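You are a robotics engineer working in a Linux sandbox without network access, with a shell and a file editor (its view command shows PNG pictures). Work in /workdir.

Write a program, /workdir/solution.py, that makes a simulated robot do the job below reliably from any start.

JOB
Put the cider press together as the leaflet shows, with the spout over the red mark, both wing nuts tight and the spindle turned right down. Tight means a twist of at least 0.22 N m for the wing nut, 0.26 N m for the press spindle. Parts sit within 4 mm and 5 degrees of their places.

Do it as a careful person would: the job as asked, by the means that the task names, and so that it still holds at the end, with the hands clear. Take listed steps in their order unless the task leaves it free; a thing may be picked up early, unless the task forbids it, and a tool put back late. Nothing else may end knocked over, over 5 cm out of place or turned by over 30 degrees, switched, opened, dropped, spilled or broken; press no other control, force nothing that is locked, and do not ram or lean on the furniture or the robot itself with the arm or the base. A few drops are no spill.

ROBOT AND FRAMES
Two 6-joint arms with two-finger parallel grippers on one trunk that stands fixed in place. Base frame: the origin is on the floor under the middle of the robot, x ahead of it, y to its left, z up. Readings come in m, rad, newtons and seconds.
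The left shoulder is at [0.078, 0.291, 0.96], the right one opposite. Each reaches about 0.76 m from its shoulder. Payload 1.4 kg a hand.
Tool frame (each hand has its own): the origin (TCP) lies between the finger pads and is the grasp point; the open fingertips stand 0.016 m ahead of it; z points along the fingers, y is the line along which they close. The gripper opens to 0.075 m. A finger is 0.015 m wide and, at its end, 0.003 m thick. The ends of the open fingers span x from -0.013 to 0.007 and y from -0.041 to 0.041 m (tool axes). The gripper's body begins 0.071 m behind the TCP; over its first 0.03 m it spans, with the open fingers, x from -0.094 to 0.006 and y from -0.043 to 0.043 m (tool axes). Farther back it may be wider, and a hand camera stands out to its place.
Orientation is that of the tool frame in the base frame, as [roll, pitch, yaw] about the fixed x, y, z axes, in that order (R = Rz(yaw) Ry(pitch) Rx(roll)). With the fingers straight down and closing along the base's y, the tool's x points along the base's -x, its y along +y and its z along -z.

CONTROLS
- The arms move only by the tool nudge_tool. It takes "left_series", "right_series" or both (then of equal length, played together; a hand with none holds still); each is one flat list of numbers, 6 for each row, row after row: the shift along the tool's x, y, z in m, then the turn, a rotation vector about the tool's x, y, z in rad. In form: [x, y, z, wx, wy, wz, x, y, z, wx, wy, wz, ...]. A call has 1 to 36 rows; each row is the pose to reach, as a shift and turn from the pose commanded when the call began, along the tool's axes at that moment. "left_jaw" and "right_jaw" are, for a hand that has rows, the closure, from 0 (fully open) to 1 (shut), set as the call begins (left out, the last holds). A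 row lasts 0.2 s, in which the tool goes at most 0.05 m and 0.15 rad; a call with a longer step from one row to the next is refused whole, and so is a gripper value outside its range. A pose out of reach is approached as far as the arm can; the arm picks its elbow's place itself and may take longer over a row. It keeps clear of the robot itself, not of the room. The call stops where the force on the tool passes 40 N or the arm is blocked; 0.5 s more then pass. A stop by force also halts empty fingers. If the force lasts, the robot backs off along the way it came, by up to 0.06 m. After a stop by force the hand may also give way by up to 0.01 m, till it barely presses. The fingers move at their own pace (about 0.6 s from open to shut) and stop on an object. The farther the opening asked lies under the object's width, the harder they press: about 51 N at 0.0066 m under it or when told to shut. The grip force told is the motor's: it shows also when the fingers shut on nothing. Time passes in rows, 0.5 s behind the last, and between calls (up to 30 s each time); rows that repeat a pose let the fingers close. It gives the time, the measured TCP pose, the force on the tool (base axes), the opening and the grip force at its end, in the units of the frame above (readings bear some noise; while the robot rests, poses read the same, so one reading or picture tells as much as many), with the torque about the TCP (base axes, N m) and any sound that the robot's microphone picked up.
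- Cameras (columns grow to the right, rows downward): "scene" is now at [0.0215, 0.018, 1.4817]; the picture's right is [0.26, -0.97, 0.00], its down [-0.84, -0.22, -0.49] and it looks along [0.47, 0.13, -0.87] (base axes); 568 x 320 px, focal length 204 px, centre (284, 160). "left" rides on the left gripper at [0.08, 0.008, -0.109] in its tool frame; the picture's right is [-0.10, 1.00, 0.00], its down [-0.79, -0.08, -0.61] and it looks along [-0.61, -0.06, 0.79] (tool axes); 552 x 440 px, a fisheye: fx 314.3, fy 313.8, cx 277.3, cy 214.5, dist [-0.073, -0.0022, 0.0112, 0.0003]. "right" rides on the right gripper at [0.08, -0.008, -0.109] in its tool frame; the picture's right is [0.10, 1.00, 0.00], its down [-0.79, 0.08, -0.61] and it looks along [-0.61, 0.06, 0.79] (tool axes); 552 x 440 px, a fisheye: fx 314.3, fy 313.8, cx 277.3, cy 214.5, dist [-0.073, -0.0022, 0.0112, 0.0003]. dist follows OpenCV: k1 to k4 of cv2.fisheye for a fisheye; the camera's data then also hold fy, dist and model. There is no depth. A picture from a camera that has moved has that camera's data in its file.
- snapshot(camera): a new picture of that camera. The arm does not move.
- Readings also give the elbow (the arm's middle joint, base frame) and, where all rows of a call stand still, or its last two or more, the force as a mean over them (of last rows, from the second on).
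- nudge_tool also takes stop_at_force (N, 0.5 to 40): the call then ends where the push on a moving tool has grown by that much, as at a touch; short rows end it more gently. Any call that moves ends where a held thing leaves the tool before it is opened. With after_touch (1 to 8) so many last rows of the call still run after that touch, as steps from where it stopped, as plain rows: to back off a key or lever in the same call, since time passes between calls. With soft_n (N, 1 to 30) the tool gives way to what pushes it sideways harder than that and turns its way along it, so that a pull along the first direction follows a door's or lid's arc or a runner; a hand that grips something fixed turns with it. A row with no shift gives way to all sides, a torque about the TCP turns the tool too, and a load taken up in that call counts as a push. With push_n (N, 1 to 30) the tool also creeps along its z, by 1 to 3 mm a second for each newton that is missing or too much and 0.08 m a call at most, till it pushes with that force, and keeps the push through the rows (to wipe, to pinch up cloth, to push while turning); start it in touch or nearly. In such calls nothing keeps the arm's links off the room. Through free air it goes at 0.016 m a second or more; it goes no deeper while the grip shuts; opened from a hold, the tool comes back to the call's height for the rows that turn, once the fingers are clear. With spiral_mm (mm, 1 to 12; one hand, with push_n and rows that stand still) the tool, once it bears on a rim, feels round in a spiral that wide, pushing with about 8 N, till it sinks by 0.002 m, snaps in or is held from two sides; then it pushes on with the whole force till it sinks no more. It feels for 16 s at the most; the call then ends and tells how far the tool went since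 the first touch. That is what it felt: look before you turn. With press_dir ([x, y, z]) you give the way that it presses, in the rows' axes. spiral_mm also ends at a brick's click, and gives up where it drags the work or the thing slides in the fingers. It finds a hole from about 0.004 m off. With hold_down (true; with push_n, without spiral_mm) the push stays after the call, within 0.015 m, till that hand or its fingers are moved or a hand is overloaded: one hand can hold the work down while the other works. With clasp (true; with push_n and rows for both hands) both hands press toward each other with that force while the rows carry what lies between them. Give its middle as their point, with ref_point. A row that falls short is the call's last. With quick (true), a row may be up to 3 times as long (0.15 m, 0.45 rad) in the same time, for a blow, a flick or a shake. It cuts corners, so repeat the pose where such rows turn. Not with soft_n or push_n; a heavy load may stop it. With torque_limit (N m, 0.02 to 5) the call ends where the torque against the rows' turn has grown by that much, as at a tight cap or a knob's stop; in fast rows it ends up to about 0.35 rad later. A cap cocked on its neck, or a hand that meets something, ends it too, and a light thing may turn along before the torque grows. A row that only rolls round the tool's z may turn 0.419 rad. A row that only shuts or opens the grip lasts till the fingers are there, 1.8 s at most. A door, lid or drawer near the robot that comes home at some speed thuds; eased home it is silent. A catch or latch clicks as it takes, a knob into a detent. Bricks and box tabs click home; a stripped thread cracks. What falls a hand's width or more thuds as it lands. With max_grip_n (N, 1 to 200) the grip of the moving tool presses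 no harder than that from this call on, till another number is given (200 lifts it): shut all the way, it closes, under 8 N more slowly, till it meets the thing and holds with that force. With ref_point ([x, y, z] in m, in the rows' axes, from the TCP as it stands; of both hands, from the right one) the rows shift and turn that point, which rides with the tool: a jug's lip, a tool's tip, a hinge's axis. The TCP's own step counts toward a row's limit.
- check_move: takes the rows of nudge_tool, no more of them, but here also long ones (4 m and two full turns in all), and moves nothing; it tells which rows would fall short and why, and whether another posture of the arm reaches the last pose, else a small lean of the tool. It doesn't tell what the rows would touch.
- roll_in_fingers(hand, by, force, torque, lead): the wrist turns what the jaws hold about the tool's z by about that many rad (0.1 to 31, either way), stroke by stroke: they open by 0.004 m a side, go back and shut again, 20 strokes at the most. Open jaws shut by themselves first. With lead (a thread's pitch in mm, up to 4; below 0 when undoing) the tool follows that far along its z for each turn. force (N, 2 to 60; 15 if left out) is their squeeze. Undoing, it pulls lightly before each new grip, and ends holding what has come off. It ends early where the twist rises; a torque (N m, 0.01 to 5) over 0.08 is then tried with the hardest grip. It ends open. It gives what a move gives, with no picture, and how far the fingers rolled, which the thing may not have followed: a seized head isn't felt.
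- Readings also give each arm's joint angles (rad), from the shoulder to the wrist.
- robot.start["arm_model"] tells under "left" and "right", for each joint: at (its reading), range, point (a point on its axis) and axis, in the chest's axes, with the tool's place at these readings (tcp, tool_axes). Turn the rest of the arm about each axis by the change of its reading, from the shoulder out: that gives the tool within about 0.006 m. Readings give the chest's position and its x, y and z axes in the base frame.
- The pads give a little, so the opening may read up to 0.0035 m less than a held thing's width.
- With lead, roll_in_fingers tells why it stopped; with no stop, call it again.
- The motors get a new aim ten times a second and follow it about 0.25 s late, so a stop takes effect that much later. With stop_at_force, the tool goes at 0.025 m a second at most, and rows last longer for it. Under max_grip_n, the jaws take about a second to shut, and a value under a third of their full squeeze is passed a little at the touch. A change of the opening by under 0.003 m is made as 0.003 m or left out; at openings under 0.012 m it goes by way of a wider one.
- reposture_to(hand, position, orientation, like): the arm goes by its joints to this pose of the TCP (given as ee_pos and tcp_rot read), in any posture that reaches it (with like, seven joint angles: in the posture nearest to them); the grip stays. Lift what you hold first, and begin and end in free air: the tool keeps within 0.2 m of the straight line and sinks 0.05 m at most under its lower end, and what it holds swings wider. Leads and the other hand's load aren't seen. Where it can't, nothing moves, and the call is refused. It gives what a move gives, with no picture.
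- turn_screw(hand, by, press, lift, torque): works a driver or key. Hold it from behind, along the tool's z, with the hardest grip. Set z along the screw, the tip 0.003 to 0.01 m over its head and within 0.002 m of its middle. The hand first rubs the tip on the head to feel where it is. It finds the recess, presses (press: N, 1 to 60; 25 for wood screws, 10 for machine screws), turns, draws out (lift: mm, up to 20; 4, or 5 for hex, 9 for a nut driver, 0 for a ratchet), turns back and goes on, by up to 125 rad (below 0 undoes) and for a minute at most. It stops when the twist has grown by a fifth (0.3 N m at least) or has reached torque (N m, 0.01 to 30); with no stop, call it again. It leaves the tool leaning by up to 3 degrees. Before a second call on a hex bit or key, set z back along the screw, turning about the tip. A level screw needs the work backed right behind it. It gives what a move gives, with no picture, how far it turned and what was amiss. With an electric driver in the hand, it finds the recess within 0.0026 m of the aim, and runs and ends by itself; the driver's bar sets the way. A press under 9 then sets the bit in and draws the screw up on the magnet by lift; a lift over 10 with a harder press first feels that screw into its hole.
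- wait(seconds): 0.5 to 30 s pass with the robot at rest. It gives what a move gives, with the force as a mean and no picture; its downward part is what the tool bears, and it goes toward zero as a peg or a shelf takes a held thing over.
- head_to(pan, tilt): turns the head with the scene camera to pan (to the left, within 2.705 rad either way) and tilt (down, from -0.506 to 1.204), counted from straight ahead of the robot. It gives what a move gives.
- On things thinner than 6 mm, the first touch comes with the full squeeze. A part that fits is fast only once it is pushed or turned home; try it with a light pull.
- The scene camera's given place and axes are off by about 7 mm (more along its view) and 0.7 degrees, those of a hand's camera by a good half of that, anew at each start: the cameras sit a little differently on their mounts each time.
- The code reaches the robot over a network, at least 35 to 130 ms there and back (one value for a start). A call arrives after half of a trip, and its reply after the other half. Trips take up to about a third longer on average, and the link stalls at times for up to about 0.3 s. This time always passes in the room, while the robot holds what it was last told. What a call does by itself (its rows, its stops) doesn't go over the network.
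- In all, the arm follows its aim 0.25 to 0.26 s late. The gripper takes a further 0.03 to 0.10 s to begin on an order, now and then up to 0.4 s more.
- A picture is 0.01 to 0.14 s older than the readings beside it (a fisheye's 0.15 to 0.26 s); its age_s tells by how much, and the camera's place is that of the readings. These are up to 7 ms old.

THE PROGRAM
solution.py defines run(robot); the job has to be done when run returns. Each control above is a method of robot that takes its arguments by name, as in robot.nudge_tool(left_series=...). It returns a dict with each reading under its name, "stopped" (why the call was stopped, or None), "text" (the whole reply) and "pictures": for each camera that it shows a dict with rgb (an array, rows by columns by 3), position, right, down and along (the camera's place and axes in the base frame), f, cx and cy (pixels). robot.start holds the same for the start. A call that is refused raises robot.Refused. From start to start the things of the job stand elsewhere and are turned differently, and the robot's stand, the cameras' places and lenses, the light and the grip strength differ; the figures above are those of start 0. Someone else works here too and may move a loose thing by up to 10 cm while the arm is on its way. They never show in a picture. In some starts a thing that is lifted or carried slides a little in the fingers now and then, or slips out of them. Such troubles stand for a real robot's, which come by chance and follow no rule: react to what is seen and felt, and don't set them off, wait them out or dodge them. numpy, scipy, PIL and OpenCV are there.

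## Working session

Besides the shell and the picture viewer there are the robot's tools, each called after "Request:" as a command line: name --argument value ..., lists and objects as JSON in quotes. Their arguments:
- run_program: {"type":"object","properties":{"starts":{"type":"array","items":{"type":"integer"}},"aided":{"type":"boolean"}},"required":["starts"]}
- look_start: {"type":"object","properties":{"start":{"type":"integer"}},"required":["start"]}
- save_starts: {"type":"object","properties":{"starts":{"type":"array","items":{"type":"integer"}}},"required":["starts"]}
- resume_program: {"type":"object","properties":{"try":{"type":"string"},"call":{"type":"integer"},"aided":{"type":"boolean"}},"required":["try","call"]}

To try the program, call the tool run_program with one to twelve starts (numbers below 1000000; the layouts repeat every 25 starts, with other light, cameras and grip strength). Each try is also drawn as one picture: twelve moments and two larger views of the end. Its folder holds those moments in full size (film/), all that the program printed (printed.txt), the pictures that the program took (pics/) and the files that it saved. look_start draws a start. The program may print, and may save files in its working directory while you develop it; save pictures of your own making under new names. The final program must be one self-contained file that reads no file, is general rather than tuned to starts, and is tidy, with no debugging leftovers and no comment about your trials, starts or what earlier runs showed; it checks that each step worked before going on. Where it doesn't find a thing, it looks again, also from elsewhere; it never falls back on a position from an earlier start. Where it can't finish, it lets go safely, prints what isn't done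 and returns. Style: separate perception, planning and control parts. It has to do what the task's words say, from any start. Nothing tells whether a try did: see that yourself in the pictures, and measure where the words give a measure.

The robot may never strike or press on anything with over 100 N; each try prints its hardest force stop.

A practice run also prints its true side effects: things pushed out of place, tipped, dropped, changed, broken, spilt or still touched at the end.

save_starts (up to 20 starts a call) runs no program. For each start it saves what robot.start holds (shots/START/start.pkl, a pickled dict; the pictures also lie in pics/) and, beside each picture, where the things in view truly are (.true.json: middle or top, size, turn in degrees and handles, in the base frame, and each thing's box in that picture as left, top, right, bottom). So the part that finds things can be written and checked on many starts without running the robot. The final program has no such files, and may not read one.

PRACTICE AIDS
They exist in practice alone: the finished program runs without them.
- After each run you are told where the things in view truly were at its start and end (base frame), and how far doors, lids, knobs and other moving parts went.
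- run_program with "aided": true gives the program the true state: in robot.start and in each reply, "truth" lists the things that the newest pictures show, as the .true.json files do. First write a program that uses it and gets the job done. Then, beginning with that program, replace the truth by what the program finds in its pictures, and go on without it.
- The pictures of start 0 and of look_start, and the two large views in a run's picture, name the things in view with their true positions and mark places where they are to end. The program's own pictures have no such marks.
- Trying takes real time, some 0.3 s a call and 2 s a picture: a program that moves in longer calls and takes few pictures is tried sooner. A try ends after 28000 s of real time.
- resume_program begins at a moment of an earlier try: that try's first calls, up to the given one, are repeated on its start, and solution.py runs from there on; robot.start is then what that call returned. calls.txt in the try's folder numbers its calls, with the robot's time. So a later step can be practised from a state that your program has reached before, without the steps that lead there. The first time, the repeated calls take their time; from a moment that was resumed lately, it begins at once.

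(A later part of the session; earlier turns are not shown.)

```bash
cd /workdir && wc -l src/*.py dev/*.py && cat build.sh && cat src/00_geometry.py src/10_models.py
```

```text
   218 src/00_geometry.py
   301 src/10_models.py
   380 src/20_perception.py
   331 src/30_planning.py
   116 src/40_control.py
   250 src/50_job.py
    14 dev/a1.py
    13 dev/a2.py
    55 dev/b1.py
    51 dev/b2.py
    41 dev/ba.py
    13 dev/c1.py
    54 dev/c2.py
    14 dev/cam0.py
    10 dev/ex1.py
    30 dev/ex10.py
    12 dev/ex11.py
    36 dev/ex2.py
    32 dev/ex3.py
    46 dev/ex4.py
     9 dev/ex5.py
    24 dev/ex6.py
    37 dev/ex7.py
    56 dev/ex8.py
    76 dev/ex9.py
    51 dev/ex_base.py
    26 dev/f1.py
    16 dev/f2.py
    43 dev/f3.py
    34 dev/fake.py
    19 dev/g1.py
   206 dev/geo.py
    96 dev/hooks.py
    71 dev/kin.py
     8 dev/l1.py
    20 dev/l2.py
    61 dev/lib.py
    14 dev/o.py
    10 dev/p1.py
    15 dev/p2.py
    19 dev/p3.py
    23 dev/p4.py
    85 dev/parts.py
    10 dev/q.py
    19 dev/r1.py
     9 dev/r2.py
    22 dev/s1.py
    38 dev/s2.py
    26 dev/seed.py
    20 dev/t1.py
    13 dev/t2.py
     6 dev/t3.py
     7 dev/t4.py
    15 dev/t5.py
     7 dev/t5b.py
    41 dev/track.py
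    15 dev/truth.py
     5 dev/v1.py
     3 dev/v2.py
    12 dev/v3.py
  3304 total
#!/bin/bash
# ./build.sh [extra files appended]  -> solution.py
cd /workdir; cat src/[0-9]*.py "$@" > solution.py; python3 -m py_compile solution.py
import functools
import itertools
from collections import namedtuple

import cv2
import numpy as np
from scipy.sparse.csgraph import dijkstra
from scipy.spatial import ConvexHull
from scipy.spatial.transform import Rotation

TABLE = 0.74
EX, EY, EZ = np.eye(3)
DEG = np.pi / 180


class Trouble(Exception):
    """A step didn't work out. The things named with it are no longer where they were thought to be."""

    def __init__(self, what, *lost):
        super().__init__(what)
        self.lost = lost


# ======================================================================== geometry
# Poses are 4 x 4 matrices; all helpers also take stacks of them.

def pose(R=np.eye(3), p=(0, 0, 0)):
    R, p = np.asarray(R), np.asarray(p)
    T = np.zeros(np.broadcast_shapes(R.shape[:-2], p.shape[:-1]) + (4, 4))
    T[..., :3, :3], T[..., :3, 3], T[..., 3, 3] = R, p, 1
    return T


def shift(x=0.0, y=0.0, z=0.0):
    return pose(p=np.stack(np.broadcast_arrays(x, y, z), -1))


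def rotation(vector):
    vector = np.array(vector, float)
    return Rotation.from_rotvec(vector.reshape(-1, 3)).as_matrix().reshape(vector.shape + (3,))


def turn(axis, angle):
    return pose(rotation(np.multiply.outer(angle, axis)))


def upright(x, y, z, yaw):
    return shift(x, y, z) @ turn(EZ, yaw)


def inv(T):
    R = np.swapaxes(T[..., :3, :3], -1, -2)
    return pose(R, -(R @ T[..., :3, 3:])[..., 0])


def from_twist(v):
    v = np.asarray(v, float)
    return pose(rotation(v[..., 3:]), v[..., :3])


def to_twist(T):
    w = Rotation.from_matrix(T[..., :3, :3].reshape(-1, 3, 3)).as_rotvec()
    return np.concatenate([T[..., :3, 3], w.reshape(T.shape[:-2] + (3,))], -1)


def adjoint(T):
    R = T[:3, :3]
    return np.block([[R, np.cross(T[:3, 3], R.T).T], [np.zeros((3, 3)), R]])


def apply(T, X):
    moved = np.asarray(X) @ np.swapaxes(T[..., :3, :3], -1, -2)
    return moved + (T[:3, 3] if T.ndim == 2 else T[..., None, :3, 3])


def norm(v):
    return np.sqrt((np.asarray(v) ** 2).sum(-1))


def unit(v):
    return v / (norm(v)[..., None] + 1e-12)


def wrap(angle, period=2 * np.pi):
    return (angle + period / 2) % period - period / 2


def yaw_of(T):
    return np.arctan2(T[..., 1, 0], T[..., 0, 0])


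def tilt_of(T):
    return np.arccos(np.clip(T[..., 2, 2], -1, 1))


def between(A, B, share):
    """Poses on the straight way from A to B."""
    return A @ from_twist(np.multiply.outer(share, to_twist(inv(A) @ B)))


def gap(A, B):
    """The distance and the angle between two poses."""
    twist = to_twist(inv(A) @ B)
    return norm(twist[..., :3]), norm(twist[..., 3:])


def matrix_root(covariance):
    values, vectors = np.linalg.eigh(covariance)
    return vectors * np.sqrt(np.maximum(values, 0))


class Shape:
    """A rigid model: edges to match in pictures, and solids that hide things and stand in the way."""

    def __init__(self, spacing):
        self.spacing = spacing
        self.samples = np.zeros((0, 4, 3))      # point, tangent and the normals of the two faces
        self.hulls, self.cylinders = [], []

    def _add(self, *columns):
        self.samples = np.vstack([self.samples, np.stack(np.broadcast_arrays(*columns), 1)])

    def _steps(self, length):
        count = max(2, int(round(length / self.spacing)))
        return (np.arange(count) + 0.5) / count

    def line(self, a, b, n1, n2=None):
        a, b = np.asarray(a, float), np.asarray(b, float)
        self._add(a + self._steps(norm(b - a))[:, None] * (b - a), unit(b - a), n1, n1 if n2 is None else n2)

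    def circle(self, radius, z, up=1, out=0, at=np.eye(4), span=(0, 2 * np.pi)):
        """An edge between a face that looks up (1) or down (-1) and one that looks out (1) or in (-1); 0 for none."""
        a = span[0] + self._steps(max(radius * (span[1] - span[0]), 10 * self.spacing)) * (span[1] - span[0])
        radial = np.stack([np.cos(a), np.sin(a), 0 * a], 1)
        n1, n2 = (up * EZ if up else out * radial), (out * radial if out else up * EZ)
        R = at[:3, :3].T
        self._add(apply(at, radius * radial + z * EZ), np.cross(EZ, radial) @ R, n1 @ R, n2 @ R)

    def hull(self, points, edges=True):
        hull = ConvexHull(points)
        self.hulls.append(np.unique(hull.equations.round(7), axis=0))
        normals = hull.equations[:, :3]
        for i, neighbours in enumerate(hull.neighbors if edges else []):
            for corner, j in enumerate(neighbours):
                if j > i and normals[i] @ normals[j] < 0.95:
                    self.line(*hull.points[np.delete(hull.simplices[i], corner)], normals[i], normals[j])

    def prism(self, polygon, z0, z1, at=np.eye(4), edges=True):
        self.hull(apply(at, [(x, y, z) for x, y in polygon for z in (z0, z1)]), edges)

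    def box(self, length, width, z0, z1, at=np.eye(4), edges=True):
        self.prism([(i * length / 2, j * width / 2) for i in (-1, 1) for j in (-1, 1)], z0, z1, at, edges)

    def cylinder(self, radius, z0, z1, at=np.eye(4), bore=0.0, ends=(True, True), outline=True):
        self.cylinders.append((at, inv(at), radius, z0, z1, bore, outline))
        for z, up, shown in zip((z0, z1), (-1, 1), ends):
            if shown:
                self.circle(radius, z, up, 1, at)
            if shown and bore:
                self.circle(bore, z, up, 0, at)

    def edges(self, eye):
        """Points and tangents of the edges that face the eye."""
        X, tangent, n1, n2 = self.samples.transpose(1, 0, 2)
        view = unit(eye - X)
        facing = np.maximum((view * n1).sum(1), (view * n2).sum(1)) > 0.05
        points, tangents = [X[facing]], [tangent[facing]]
        for at, back, radius, z0, z1, _, outline in self.cylinders:
            e = apply(back, eye)
            if outline and norm(e[:2]) > 1.2 * radius:
                z = z0 + self._steps(z1 - z0) * (z1 - z0)
                for a in np.arctan2(e[1], e[0]) + np.array([-1, 1]) * np.arccos(radius / norm(e[:2])):
                    points.append(apply(at, radius * np.array([np.cos(a), np.sin(a), 0]) + z[:, None] * EZ))
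                    tangents.append(np.tile(at[:3, 2], (len(z), 1)))
        return np.vstack(points), np.vstack(tangents)

    def hides(self, eye, X, grow=-0.0003):
        """Which of the points lie behind or inside a solid, with the solids grown by that much."""
        hidden = np.zeros(len(X), bool)
        with np.errstate(divide="ignore", invalid="ignore"):
            for planes in self.hulls:
                rate = (X - eye) @ planes[:, :3].T
                t = (grow - planes[:, :3] @ eye - planes[:, 3]) / rate
                enter, leave = np.where(rate < 0, t, 0).max(1), np.where(rate >= 0, t, 1).min(1)
                hidden |= (enter < leave) & (enter < 1)
            for at, back, radius, z0, z1, bore, _ in self.cylinders:
                e, d = apply(back, eye), (X - eye) @ at[:3, :3]
                a, b, c = (d[:, :2] ** 2).sum(1), d[:, :2] @ e[:2], e[:2] @ e[:2]
                ta, tb = (z0 - grow - e[2]) / d[:, 2], (z1 + grow - e[2]) / d[:, 2]
                root = np.sqrt(b * b - a * (c - (radius + grow) ** 2))
                enter = np.maximum(np.maximum(np.minimum(ta, tb), (-b - root) / a), 0)
                leave = np.minimum(np.minimum(np.maximum(ta, tb), (-b + root) / a), 1)
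                hit = enter < leave
                if bore:
                    hit &= np.maximum(*(a * t * t + 2 * b * t + c for t in (enter, leave))) > (bore - grow) ** 2
                hidden |= hit
        return hidden

    def distance(self, X):
        """How far the points are from the solids, at the least; negative inside."""
        least = np.full(len(X), np.inf)
        for planes in self.hulls:
            least = np.minimum(least, (planes[:, :3] @ X.T + planes[:, 3:]).max(0))
        for _, back, radius, z0, z1, bore, _ in self.cylinders:
            P = apply(back, X)
            side, end = np.maximum(r - radius, bore - r if bore else -1), np.maximum(P[:, 2] - z1, z0 - P[:, 2])
            least = np.minimum(least, np.where((side > 0) & (end > 0), np.hypot(side, end), np.maximum(side, end)))
        return least

    def finish(self):
        """Notes the model's extent."""
        points = self.samples[:, 0]
        self.middle = (points.min(0) + points.max(0)) / 2
        self.radius = norm(points - self.middle).max() + 0.002
        sparse = points[np.unique((points / (self.radius / 8)).round(), axis=0, return_index=True)[1]]
        self.bulk = np.vstack([sparse, self.middle + (sparse[::3] - self.middle) * [0.5, 0.5, 1]])
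        return self


# ======================================================================== models
# Each part has its origin in the middle of its underside, with z up.

BASE_TOP, ROD_X, SHOULDER, ROD_TOP = 0.026, 0.102, 0.182, 0.208
PAN_FLOOR, PAN_RIM, PAN_TOP = 0.004, 0.0763, 0.024
BASKET_RIM, PULP, BASKET_TOP = 0.051, 0.072, 0.090
RIB_Y, BOARD_TOP = 0.020, 0.032
RECESS, BLOCK_TOP, PAD_TOP, BEAM_TOP = 0.016, 0.022, 0.022, 0.018
HUB_FOOT, BAR_Z, SPINDLE_TOP = 0.058, 0.071, 0.082


def frame_shape():
    """The rods stand on the x axis; the red mark is at the -y edge."""
    S = Shape(0.004)
    S.box(0.25, 0.1756, 0, BASE_TOP - 0.0008)
    S.spacing = 0.002
    for s in (-1, 1):
        at = shift(s * ROD_X)
        S.prism([(0.0122 * np.cos(a), 0.0122 * np.sin(a)) for a in np.arange(6) * np.pi / 3], BASE_TOP, 0.030, at)
        S.cylinder(0.0068, 0.030, SHOULDER, at, ends=(False, True))
        S.cylinder(0.004, SHOULDER, ROD_TOP - 0.0014, at, ends=(False, True))
        for t in (-1, 1):
            S.cylinder(0.0042, BASE_TOP, BASE_TOP + 0.0045, shift(s * 0.0592, t * 0.0592), ends=(False, True))
        S.line((s * 0.016, -0.0878, BASE_TOP), (s * 0.016, -0.0726, BASE_TOP), EZ)
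    S.line((-0.016, -0.0726, BASE_TOP), (0.016, -0.0726, BASE_TOP), EZ)
    return S


def pan_shape():
    """The spout points along -y."""
    S = Shape(0.005)
    S.cylinder(0.0778, 0, PAN_TOP, bore=0.0747)
    S.cylinder(0.0747, 0, PAN_FLOOR, ends=(False, False), outline=False)
    S.circle(0.0747, PAN_FLOOR, 0, -1)
    S.spacing = 0.0015
    for a in np.pi / 4 + np.arange(4) * np.pi / 2:
        S.box(0.0072, 0.008, PAN_FLOOR, 0.0112, turn(EZ, a) @ shift(0.0614))
    S.cylinder(0.0063, 0.078, 0.110, shift(z=0.0085) @ turn(EX, np.pi / 2), ends=(False, True))
    return S


def basket_shape():
    S = Shape(0.004)
    S.cylinder(0.0545, 0, BASKET_TOP - 0.0004, bore=0.0473)
    S.cylinder(0.0473, 0, PULP, ends=(False, False), outline=False)
    S.circle(0.0473, PULP - 0.002, 0, -1)
    for z0, z1 in ((0.0127, 0.0217), (0.059, 0.068)):
        S.cylinder(0.0561, z0, z1, bore=0.0545)
    return S


def board_shape():
    """The origin is the middle of the whole round; the board lies on the +y side of it."""
    S = Shape(0.002)
    radius, gap, top = 0.0452, 0.0012, 0.0137
    a0 = np.arcsin(gap / radius)
    x = radius * np.cos(a0)
    S.prism([(radius * np.cos(a), radius * np.sin(a)) for a in np.linspace(a0, np.pi - a0, 13)], 0, top, edges=False)
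    for z, s in ((0, -1), (top, 1)):
        S.circle(radius, z, s, 1, span=(a0, np.pi - a0))
        S.line((-x, gap, z), (x, gap, z), s * EZ, -EY)
        S.line((s * x, gap, 0), (s * x, gap, top), s * EX, -EY)
    S.box(0.0557, 0.0116, top, BOARD_TOP - 0.0003, shift(0, RIB_Y))
    return S


def block_shape():
    S = Shape(0.002)
    S.box(0.0438, 0.0718, 0, BLOCK_TOP - 0.0003)
    S.circle(0.0163, BLOCK_TOP - 0.0003)
    return S


def pad_shape():
    S = Shape(0.0015)
    S.cylinder(0.0148, 0.0022, 0.0197)
    S.circle(0.0129, PAD_TOP)
    return S


def beam_shape():
    S = Shape(0.004)
    S.box(0.24, 0.0317, 0, BEAM_TOP - 0.0003)
    S.spacing = 0.0015
    for x, radius in ((-ROD_X, 0.0045), (ROD_X, 0.0045), (0, 0.0117), (0, 0.0072)):
        S.circle(radius, BEAM_TOP - 0.0003, at=shift(x))
    return S


def nut_shape():
    """The wings lie along x."""
    S = Shape(0.001)
    S.cylinder(0.0089, 0, 0.0098)
    S.circle(0.0041, 0.0098)
    wing = [(0.0062, 0.002), (0.0089, 0.002), (0.0199, 0.0112), (0.0199, 0.0198), (0.012, 0.0198), (0.0062, 0.0098)]
    for s in (-1, 1):
        S.prism([(s * x, z) for x, z in wing], -0.0025, 0.0025, turn(EX, np.pi / 2))
    return S


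def spindle_shape():
    """The origin is the tip; the bar lies along x."""
    S = Shape(0.0015)
    S.cylinder(0.0067, 0.001, HUB_FOOT, ends=(True, False))
    S.spacing = 0.001
    S.cylinder(0.0128, HUB_FOOT, SPINDLE_TOP - 0.0018)
    S.circle(0.0108, SPINDLE_TOP)
    S.spacing = 0.0015
    for s in (-1, 1):
        S.cylinder(0.0045, 0.013, 0.038, shift(z=BAR_Z) @ turn(EY, s * np.pi / 2), ends=(False, True))
    return S


def rest_shape():
    S = Shape(0.003)
    S.box(0.09, 0.06, 0, 0.0338)
    S.circle(0.0074, 0.0338)
    return S


def leaflet_shape():
    """The origin is the middle of the sheet's foot; the sheet leans back along +y."""
    S = Shape(0.008)
    corners = np.array([(-0.21, 0, 0.002), (0.21, 0, 0.002), (0.21, 0.154, 0.265), (-0.21, 0.154, 0.265)])
    for a, b in zip(corners, np.roll(corners, 1, 0)):
        S.line(a, b, unit(np.array([0, -0.265, 0.154])))
    S.hull(np.vstack([corners, [(-0.21, 0.193, 0), (0.21, 0.193, 0)]]), edges=False)
    return S


SHAPES = {kind: make().finish() for kind, make in dict(
    frame=frame_shape, pan=pan_shape, basket=basket_shape, board=board_shape, block=block_shape, pad=pad_shape,
    beam=beam_shape, nut=nut_shape, spindle=spindle_shape, rest=rest_shape, leaflet=leaflet_shape).items()}
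VESSELS = ("pan", "basket")


def round_pinches(count, radius, z, width):
    axes = [np.array([np.cos(a), np.sin(a), 0]) for a in np.arange(count) * (2 if radius else 1) * np.pi / count]
    return [(radius * axis + z * EZ, axis, width, 0) for axis in axes]


# Where a part can be pinched: the point, the line along which the fingers close, the width, and a penalty.
PINCHES = dict(
    pan=round_pinches(24, PAN_RIM, 0.016, 0.003),
    basket=round_pinches(20, BASKET_RIM, 0.082, 0.007),
    board=[((x, RIB_Y, 0.024), EY, 0.012, 15 * abs(x)) for x in (-0.018, -0.009, 0, 0.009, 0.018)]
    + [((0, RIB_Y, 0.026), EX, 0.056, 0.5)],
    block=[((0, y, 0.012), EX, 0.044, 15 * abs(y)) for y in (-0.02, -0.01, 0, 0.01, 0.02)],
    pad=round_pinches(12, 0, 0.013, 0.03),
    beam=[((x, 0, 0.009), EY, 0.032, 20 * abs(x)) for x in np.arange(-4, 5) * 0.015],
    nut=[((0, 0, 0.0055), rotation(a * EZ) @ EY, 0.018, abs(a)) for a in np.arange(-2, 3) * 0.25]
    + [((0, 0, 0.015), EX, 0.04, 0.2)],
    spindle=[((0, 0, SPINDLE_TOP - 0.009), EY, 0.026, 0)]
    + [((0, 0, z), rotation(a * EZ) @ EX, 0.014, 0.6 - 8 * z) for z in (0.028, 0.038, 0.048) for a in np.arange(-3, 4) * 0.2]
    + [((x, 0, BAR_Z), rotation(a * EX) @ EZ, 0.009, 2.5) for x in (-0.028, 0.028) for a in np.arange(-3, 4) * 0.2],
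    rest=[((x, 0, 0.024), EY, 0.06, 10 * abs(x)) for x in (-0.02, 0, 0.02)])

# How a screw is turned: the pitch, the height over the table at which it is home, and the pinches across its axis,
# each with the fingers' yaw, the height of their lowest corner, how far above that they bear, and the width.
Thread = namedtuple("Thread", "pitch home twists")
THREADS = dict(
    nut=Thread(0.00125, SHOULDER + BEAM_TOP, [(np.pi / 2, 0.009, 0.0065, 0.04)]
               + [(yaw, 0.0035, 0.0045, 0.018) for yaw in np.arange(-2, 3) * 0.17]),
    spindle=Thread(0.005, 0.172, [(yaw, 0.071, 0.006, 0.026) for yaw in np.arange(-3, 4) * 0.17]))

OPEN = 0.075
PAD_CORNERS = np.array([(-0.0314, 0, -0.018), (-0.0139, 0, 0.008), (-0.0052, 0, 0.016), (0.0053, 0, 0.016), (0.0053, 0, -0.018)])


def finger_outline(side, eye):
    """The open fingers as the hand's camera sees them."""
    S = Shape(0.0015)
    inner = list(PAD_CORNERS[:4]) + [(0.0053, 0.0027, 0.016)]
    for finger, thickness in ((-1, (0.0066, 0.0128, 0.0215, 0.0252)), (1, (0.007, 0.0133, 0.022, 0.0268))):
        outer = [(0.0032, y, z) for y, z in zip(thickness, (0, -0.02, -0.04, -0.052))]
        points = (np.array(inner + outer) + OPEN / 2 * EY) * [1, finger if side == "right" else -finger, 1]
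            S.line(a, b, unit(eye - a))
    return S.finish()


def gripper_shape(opening):
    S = Shape(0.01)
    waist = [(-0.02, 0, 0), (0.0055, 0, 0), (0.004, 0.007, 0), (-0.02, 0.005, 0)]
    tip = [(x, y, 0.016) for x in (-0.0052, 0.0053) for y in (0, 0.003)] + [(-0.0139, 0, 0.008)]
    root = [(-0.07, 0, -0.065), (0.006, 0, -0.065), (0.004, 0.023, -0.04), (0.004, 0.029, -0.065), (-0.07, 0.027, -0.065)]
    for s, points in itertools.product((-1, 1), (waist + tip, waist + root)):
        S.hull((np.array(points) + opening / 2 * EY) * [1, s, 1], edges=False)
    S.box(0.1, 0.13, -0.2, -0.055, shift(-0.044), edges=False)
    return S


def hand_balls():
    """Balls that fill the shut hand: x, y, z in the tool's axes, radius, and the share of the opening that adds to y."""
    finger = [(0.0138, 0.0022, (-0.004, 0.003)), (0.007, 0.003, (-0.011, -0.004, 0.003)),
              (-0.003, 0.004, (-0.018, -0.008, 0.002)), (-0.014, 0.006, (-0.024, -0.012, 0)),
              (-0.028, 0.009, (-0.032, -0.017, -0.003)), (-0.044, 0.012, (-0.047, -0.026, -0.006)),
              (-0.058, 0.014, (-0.064, -0.036, -0.008)), (-0.072, 0.016, (-0.088, -0.05, -0.008))]
    balls = [(x, s * r, z, r, s / 2) for z, r, xs in finger for x in xs for s in (-1, 1)]
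    balls += [(x, y, -0.092, 0.02, 0) for x in (-0.08, -0.044, -0.008) for y in (-0.032, 0, 0.032)]
    balls += [(-0.083, 0, -0.108, 0.024, 0), (-0.044, 0, -0.125, 0.035, 0), (-0.044, 0, -0.166, 0.04, 0)]
    balls += [(x, 0, -0.128, 0.014, 0) for x in (0.005, 0.03, 0.055)] + [(0.088, 0, -0.12, 0.025, 0)]
    return np.array(balls)


def platform_shape():
    S = Shape(0.05)
    S.box(0.4, 1.0, TABLE, 0.9, shift(-0.038))
    S.cylinder(0.05, 0.9, 1.5, shift(-0.03))
    return S.finish()


HAND_BALLS, PLATFORM = hand_balls(), platform_shape()


class Kinematics:
    """One arm: the ideal chain of its readings, and the true one, whose faults are learnt from pictures."""

    LOW = np.array([-2.583, -1.536, 0.035, -1.536, 0.035, -2.059])
    HIGH = np.array([3.019, 2.059, 3.054, 1.536, 3.107, 2.059])
    MASSES = ((1, 1.47, (0, 0, 0.13)), (2, 0.98, (-0.05, 0, 0.12)), (3, 0.47, (0, 0, 0.055)),
              (4, 0.4, (0, 0, 0)), (5, 0.6, (0.01, 0, 0.07)))
    # joint offsets, joint sag per N m, place of the base, place of the tool, and the slack in the joints
    FAULT_SPREAD = np.r_[0.015, 0.02, 0.025, 0.035, 0.035, 0.045, 0, 0.002, 0.003, 0.01, 0.015, 0.01,
                         [0.004] * 3, 0.012, 0.02, 0.005, [0.0012] * 3, [0.005] * 3,
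                         0.002, 0.0015, 0.002, 0.003, 0.0035, 0.004]
    SLACK = slice(24, 30)

    def __init__(self, side):
        self.sign = 1 if side == "left" else -1
        self.base = np.array([0.06, 0.3 * self.sign, 0.96])
        self.axes = np.array([-self.sign * EZ, EY, EY, EY, -self.sign * EX, -self.sign * EZ])
        self.faults = np.zeros(len(self.FAULT_SPREAD))

    def chain(self, q):
        """The six links' frames and the tool's."""
        angles = np.asarray(q) - [0, 0, 0, 0, np.pi / 2, 0]
        steps = (self.base, (0.02, 0, 0), (0, 0, 0.264), (-0.06, 0, 0.245), (0, 0, 0.0739), (0, 0, 0))
        frames = [np.eye(4)]
        for i, step in enumerate(steps):
            frames.append(frames[-1] @ pose(rotation(angles[..., i, None] * self.axes[i]), step))
        return frames[1:] + [frames[-1] @ shift(0.044, 0, 0.1663)]

    def gravity(self, q):
        frames = self.chain(q)
        weights = [(k, -9.81 * mass * EZ, (frames[k] @ np.r_[centre, 1])[..., :3]) for k, mass, centre in self.MASSES]
        return np.stack([(frames[j][..., :3, :3] @ self.axes[j] * sum(
            np.cross(centre - frames[j][..., :3, 3], force) for k, force, centre in weights if k >= j)).sum(-1)
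            for j in range(6)], -1)

    def true_chain(self, q, faults=None):
        f = self.faults if faults is None else faults
        stand = pose(p=self.base) @ from_twist(f[..., 12:18]) @ pose(p=-self.base)
        frames = self.chain(q + f[..., :6] + f[..., 6:12] * self.gravity(q) + f[..., self.SLACK])
        return [stand @ F for F in frames[:-1]] + [stand @ frames[-1] @ from_twist(f[..., 18:24])]

    def balls(self, q, opening):
        """Centres and radii of balls that fill the hand, the wrist and the forearm, and the tool's pose."""
        frames = self.true_chain(q)
        hand = HAND_BALLS[:, :3] + np.multiply.outer(np.multiply.outer(opening, HAND_BALLS[:, 4]), EY)
        wrist = [(0, 0, 0), (-0.05, 0, 0.03), (-0.062, 0, 0.074)]
        forearm = [(-0.06, 0, z) for z in (0.02, 0.08, 0.14, 0.2)]
        centres = [apply(frames[6], hand), apply(frames[3], wrist), apply(frames[2], forearm)]
        return np.concatenate(centres, -2), np.r_[HAND_BALLS[:, 3], [0.045] * 7], frames[6]

    def ideal_joints(self, T):
        """Joint angles for ideal tool poses, and how far they are from the limits (negative: out of reach)."""
        x, z = T[..., :3, 0], T[..., :3, 2]
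        wrist = T[..., :3, 3] - 0.044 * x - 0.1663 * z - self.base
        bearing = np.arctan2(wrist[..., 1], wrist[..., 0])
        out = np.stack([np.cos(bearing), np.sin(bearing), 0 * bearing], -1)
        pitch = wrap(np.arctan2((z * out).sum(-1), z[..., 2]) - 2.6) + 2.6
        ahead = out * np.cos(pitch)[..., None] - EZ * np.sin(pitch)[..., None]
        u = norm(wrist[..., :2]) - 0.02 - 0.0739 * np.sin(pitch)
        w = wrist[..., 2] - 0.0739 * np.cos(pitch)
        upper, fore = 0.264, np.hypot(0.245, 0.06)
        stretch = (u * u + w * w - upper ** 2 - fore ** 2) / (2 * upper * fore)
        bend = np.arccos(np.clip(stretch, -1, 1))
        shoulder = np.arctan2(u, w) - np.arctan2(fore * np.sin(bend), upper + fore * np.cos(bend))
        elbow = bend + np.arctan2(0.06, 0.245)
        q = np.stack([-self.sign * bearing, shoulder, elbow, pitch - shoulder - elbow,
                      np.arccos(np.clip(-self.sign * (z * np.cross(EZ, out)).sum(-1), -1, 1)),
                      -self.sign * np.arctan2((np.cross(ahead, x) * z).sum(-1), (ahead * x).sum(-1))], -1)
        return q, np.minimum(np.minimum(q - self.LOW, self.HIGH - q).min(-1), 3 * (0.99 - stretch))

    def overhead(self, x, y, z, yaw=None):
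        """The tool at that point, as nearly fingers down as the arm gets it there, its camera looking along yaw."""
        bearing = np.arctan2(y - self.base[1], x - self.base[0])
        roll = 0 if yaw is None else yaw - bearing
        T = upright(x, y, z, bearing) @ turn(EY, -np.arange(90) * DEG) @ turn(EZ, roll) @ turn(EY, np.pi)
        return T[np.argmax(self.joints(T, 1)[1] > 0.1)]

    def joints(self, T, rounds=3):
        """Joint readings at which the tool truly has these poses, and their distance from the limits."""
        aim = T
        for _ in range(rounds):
            q, _ = self.ideal_joints(aim)
            aim = T @ inv(self.true_chain(q)[-1]) @ self.chain(q)[-1]
        return self.ideal_joints(aim)
```

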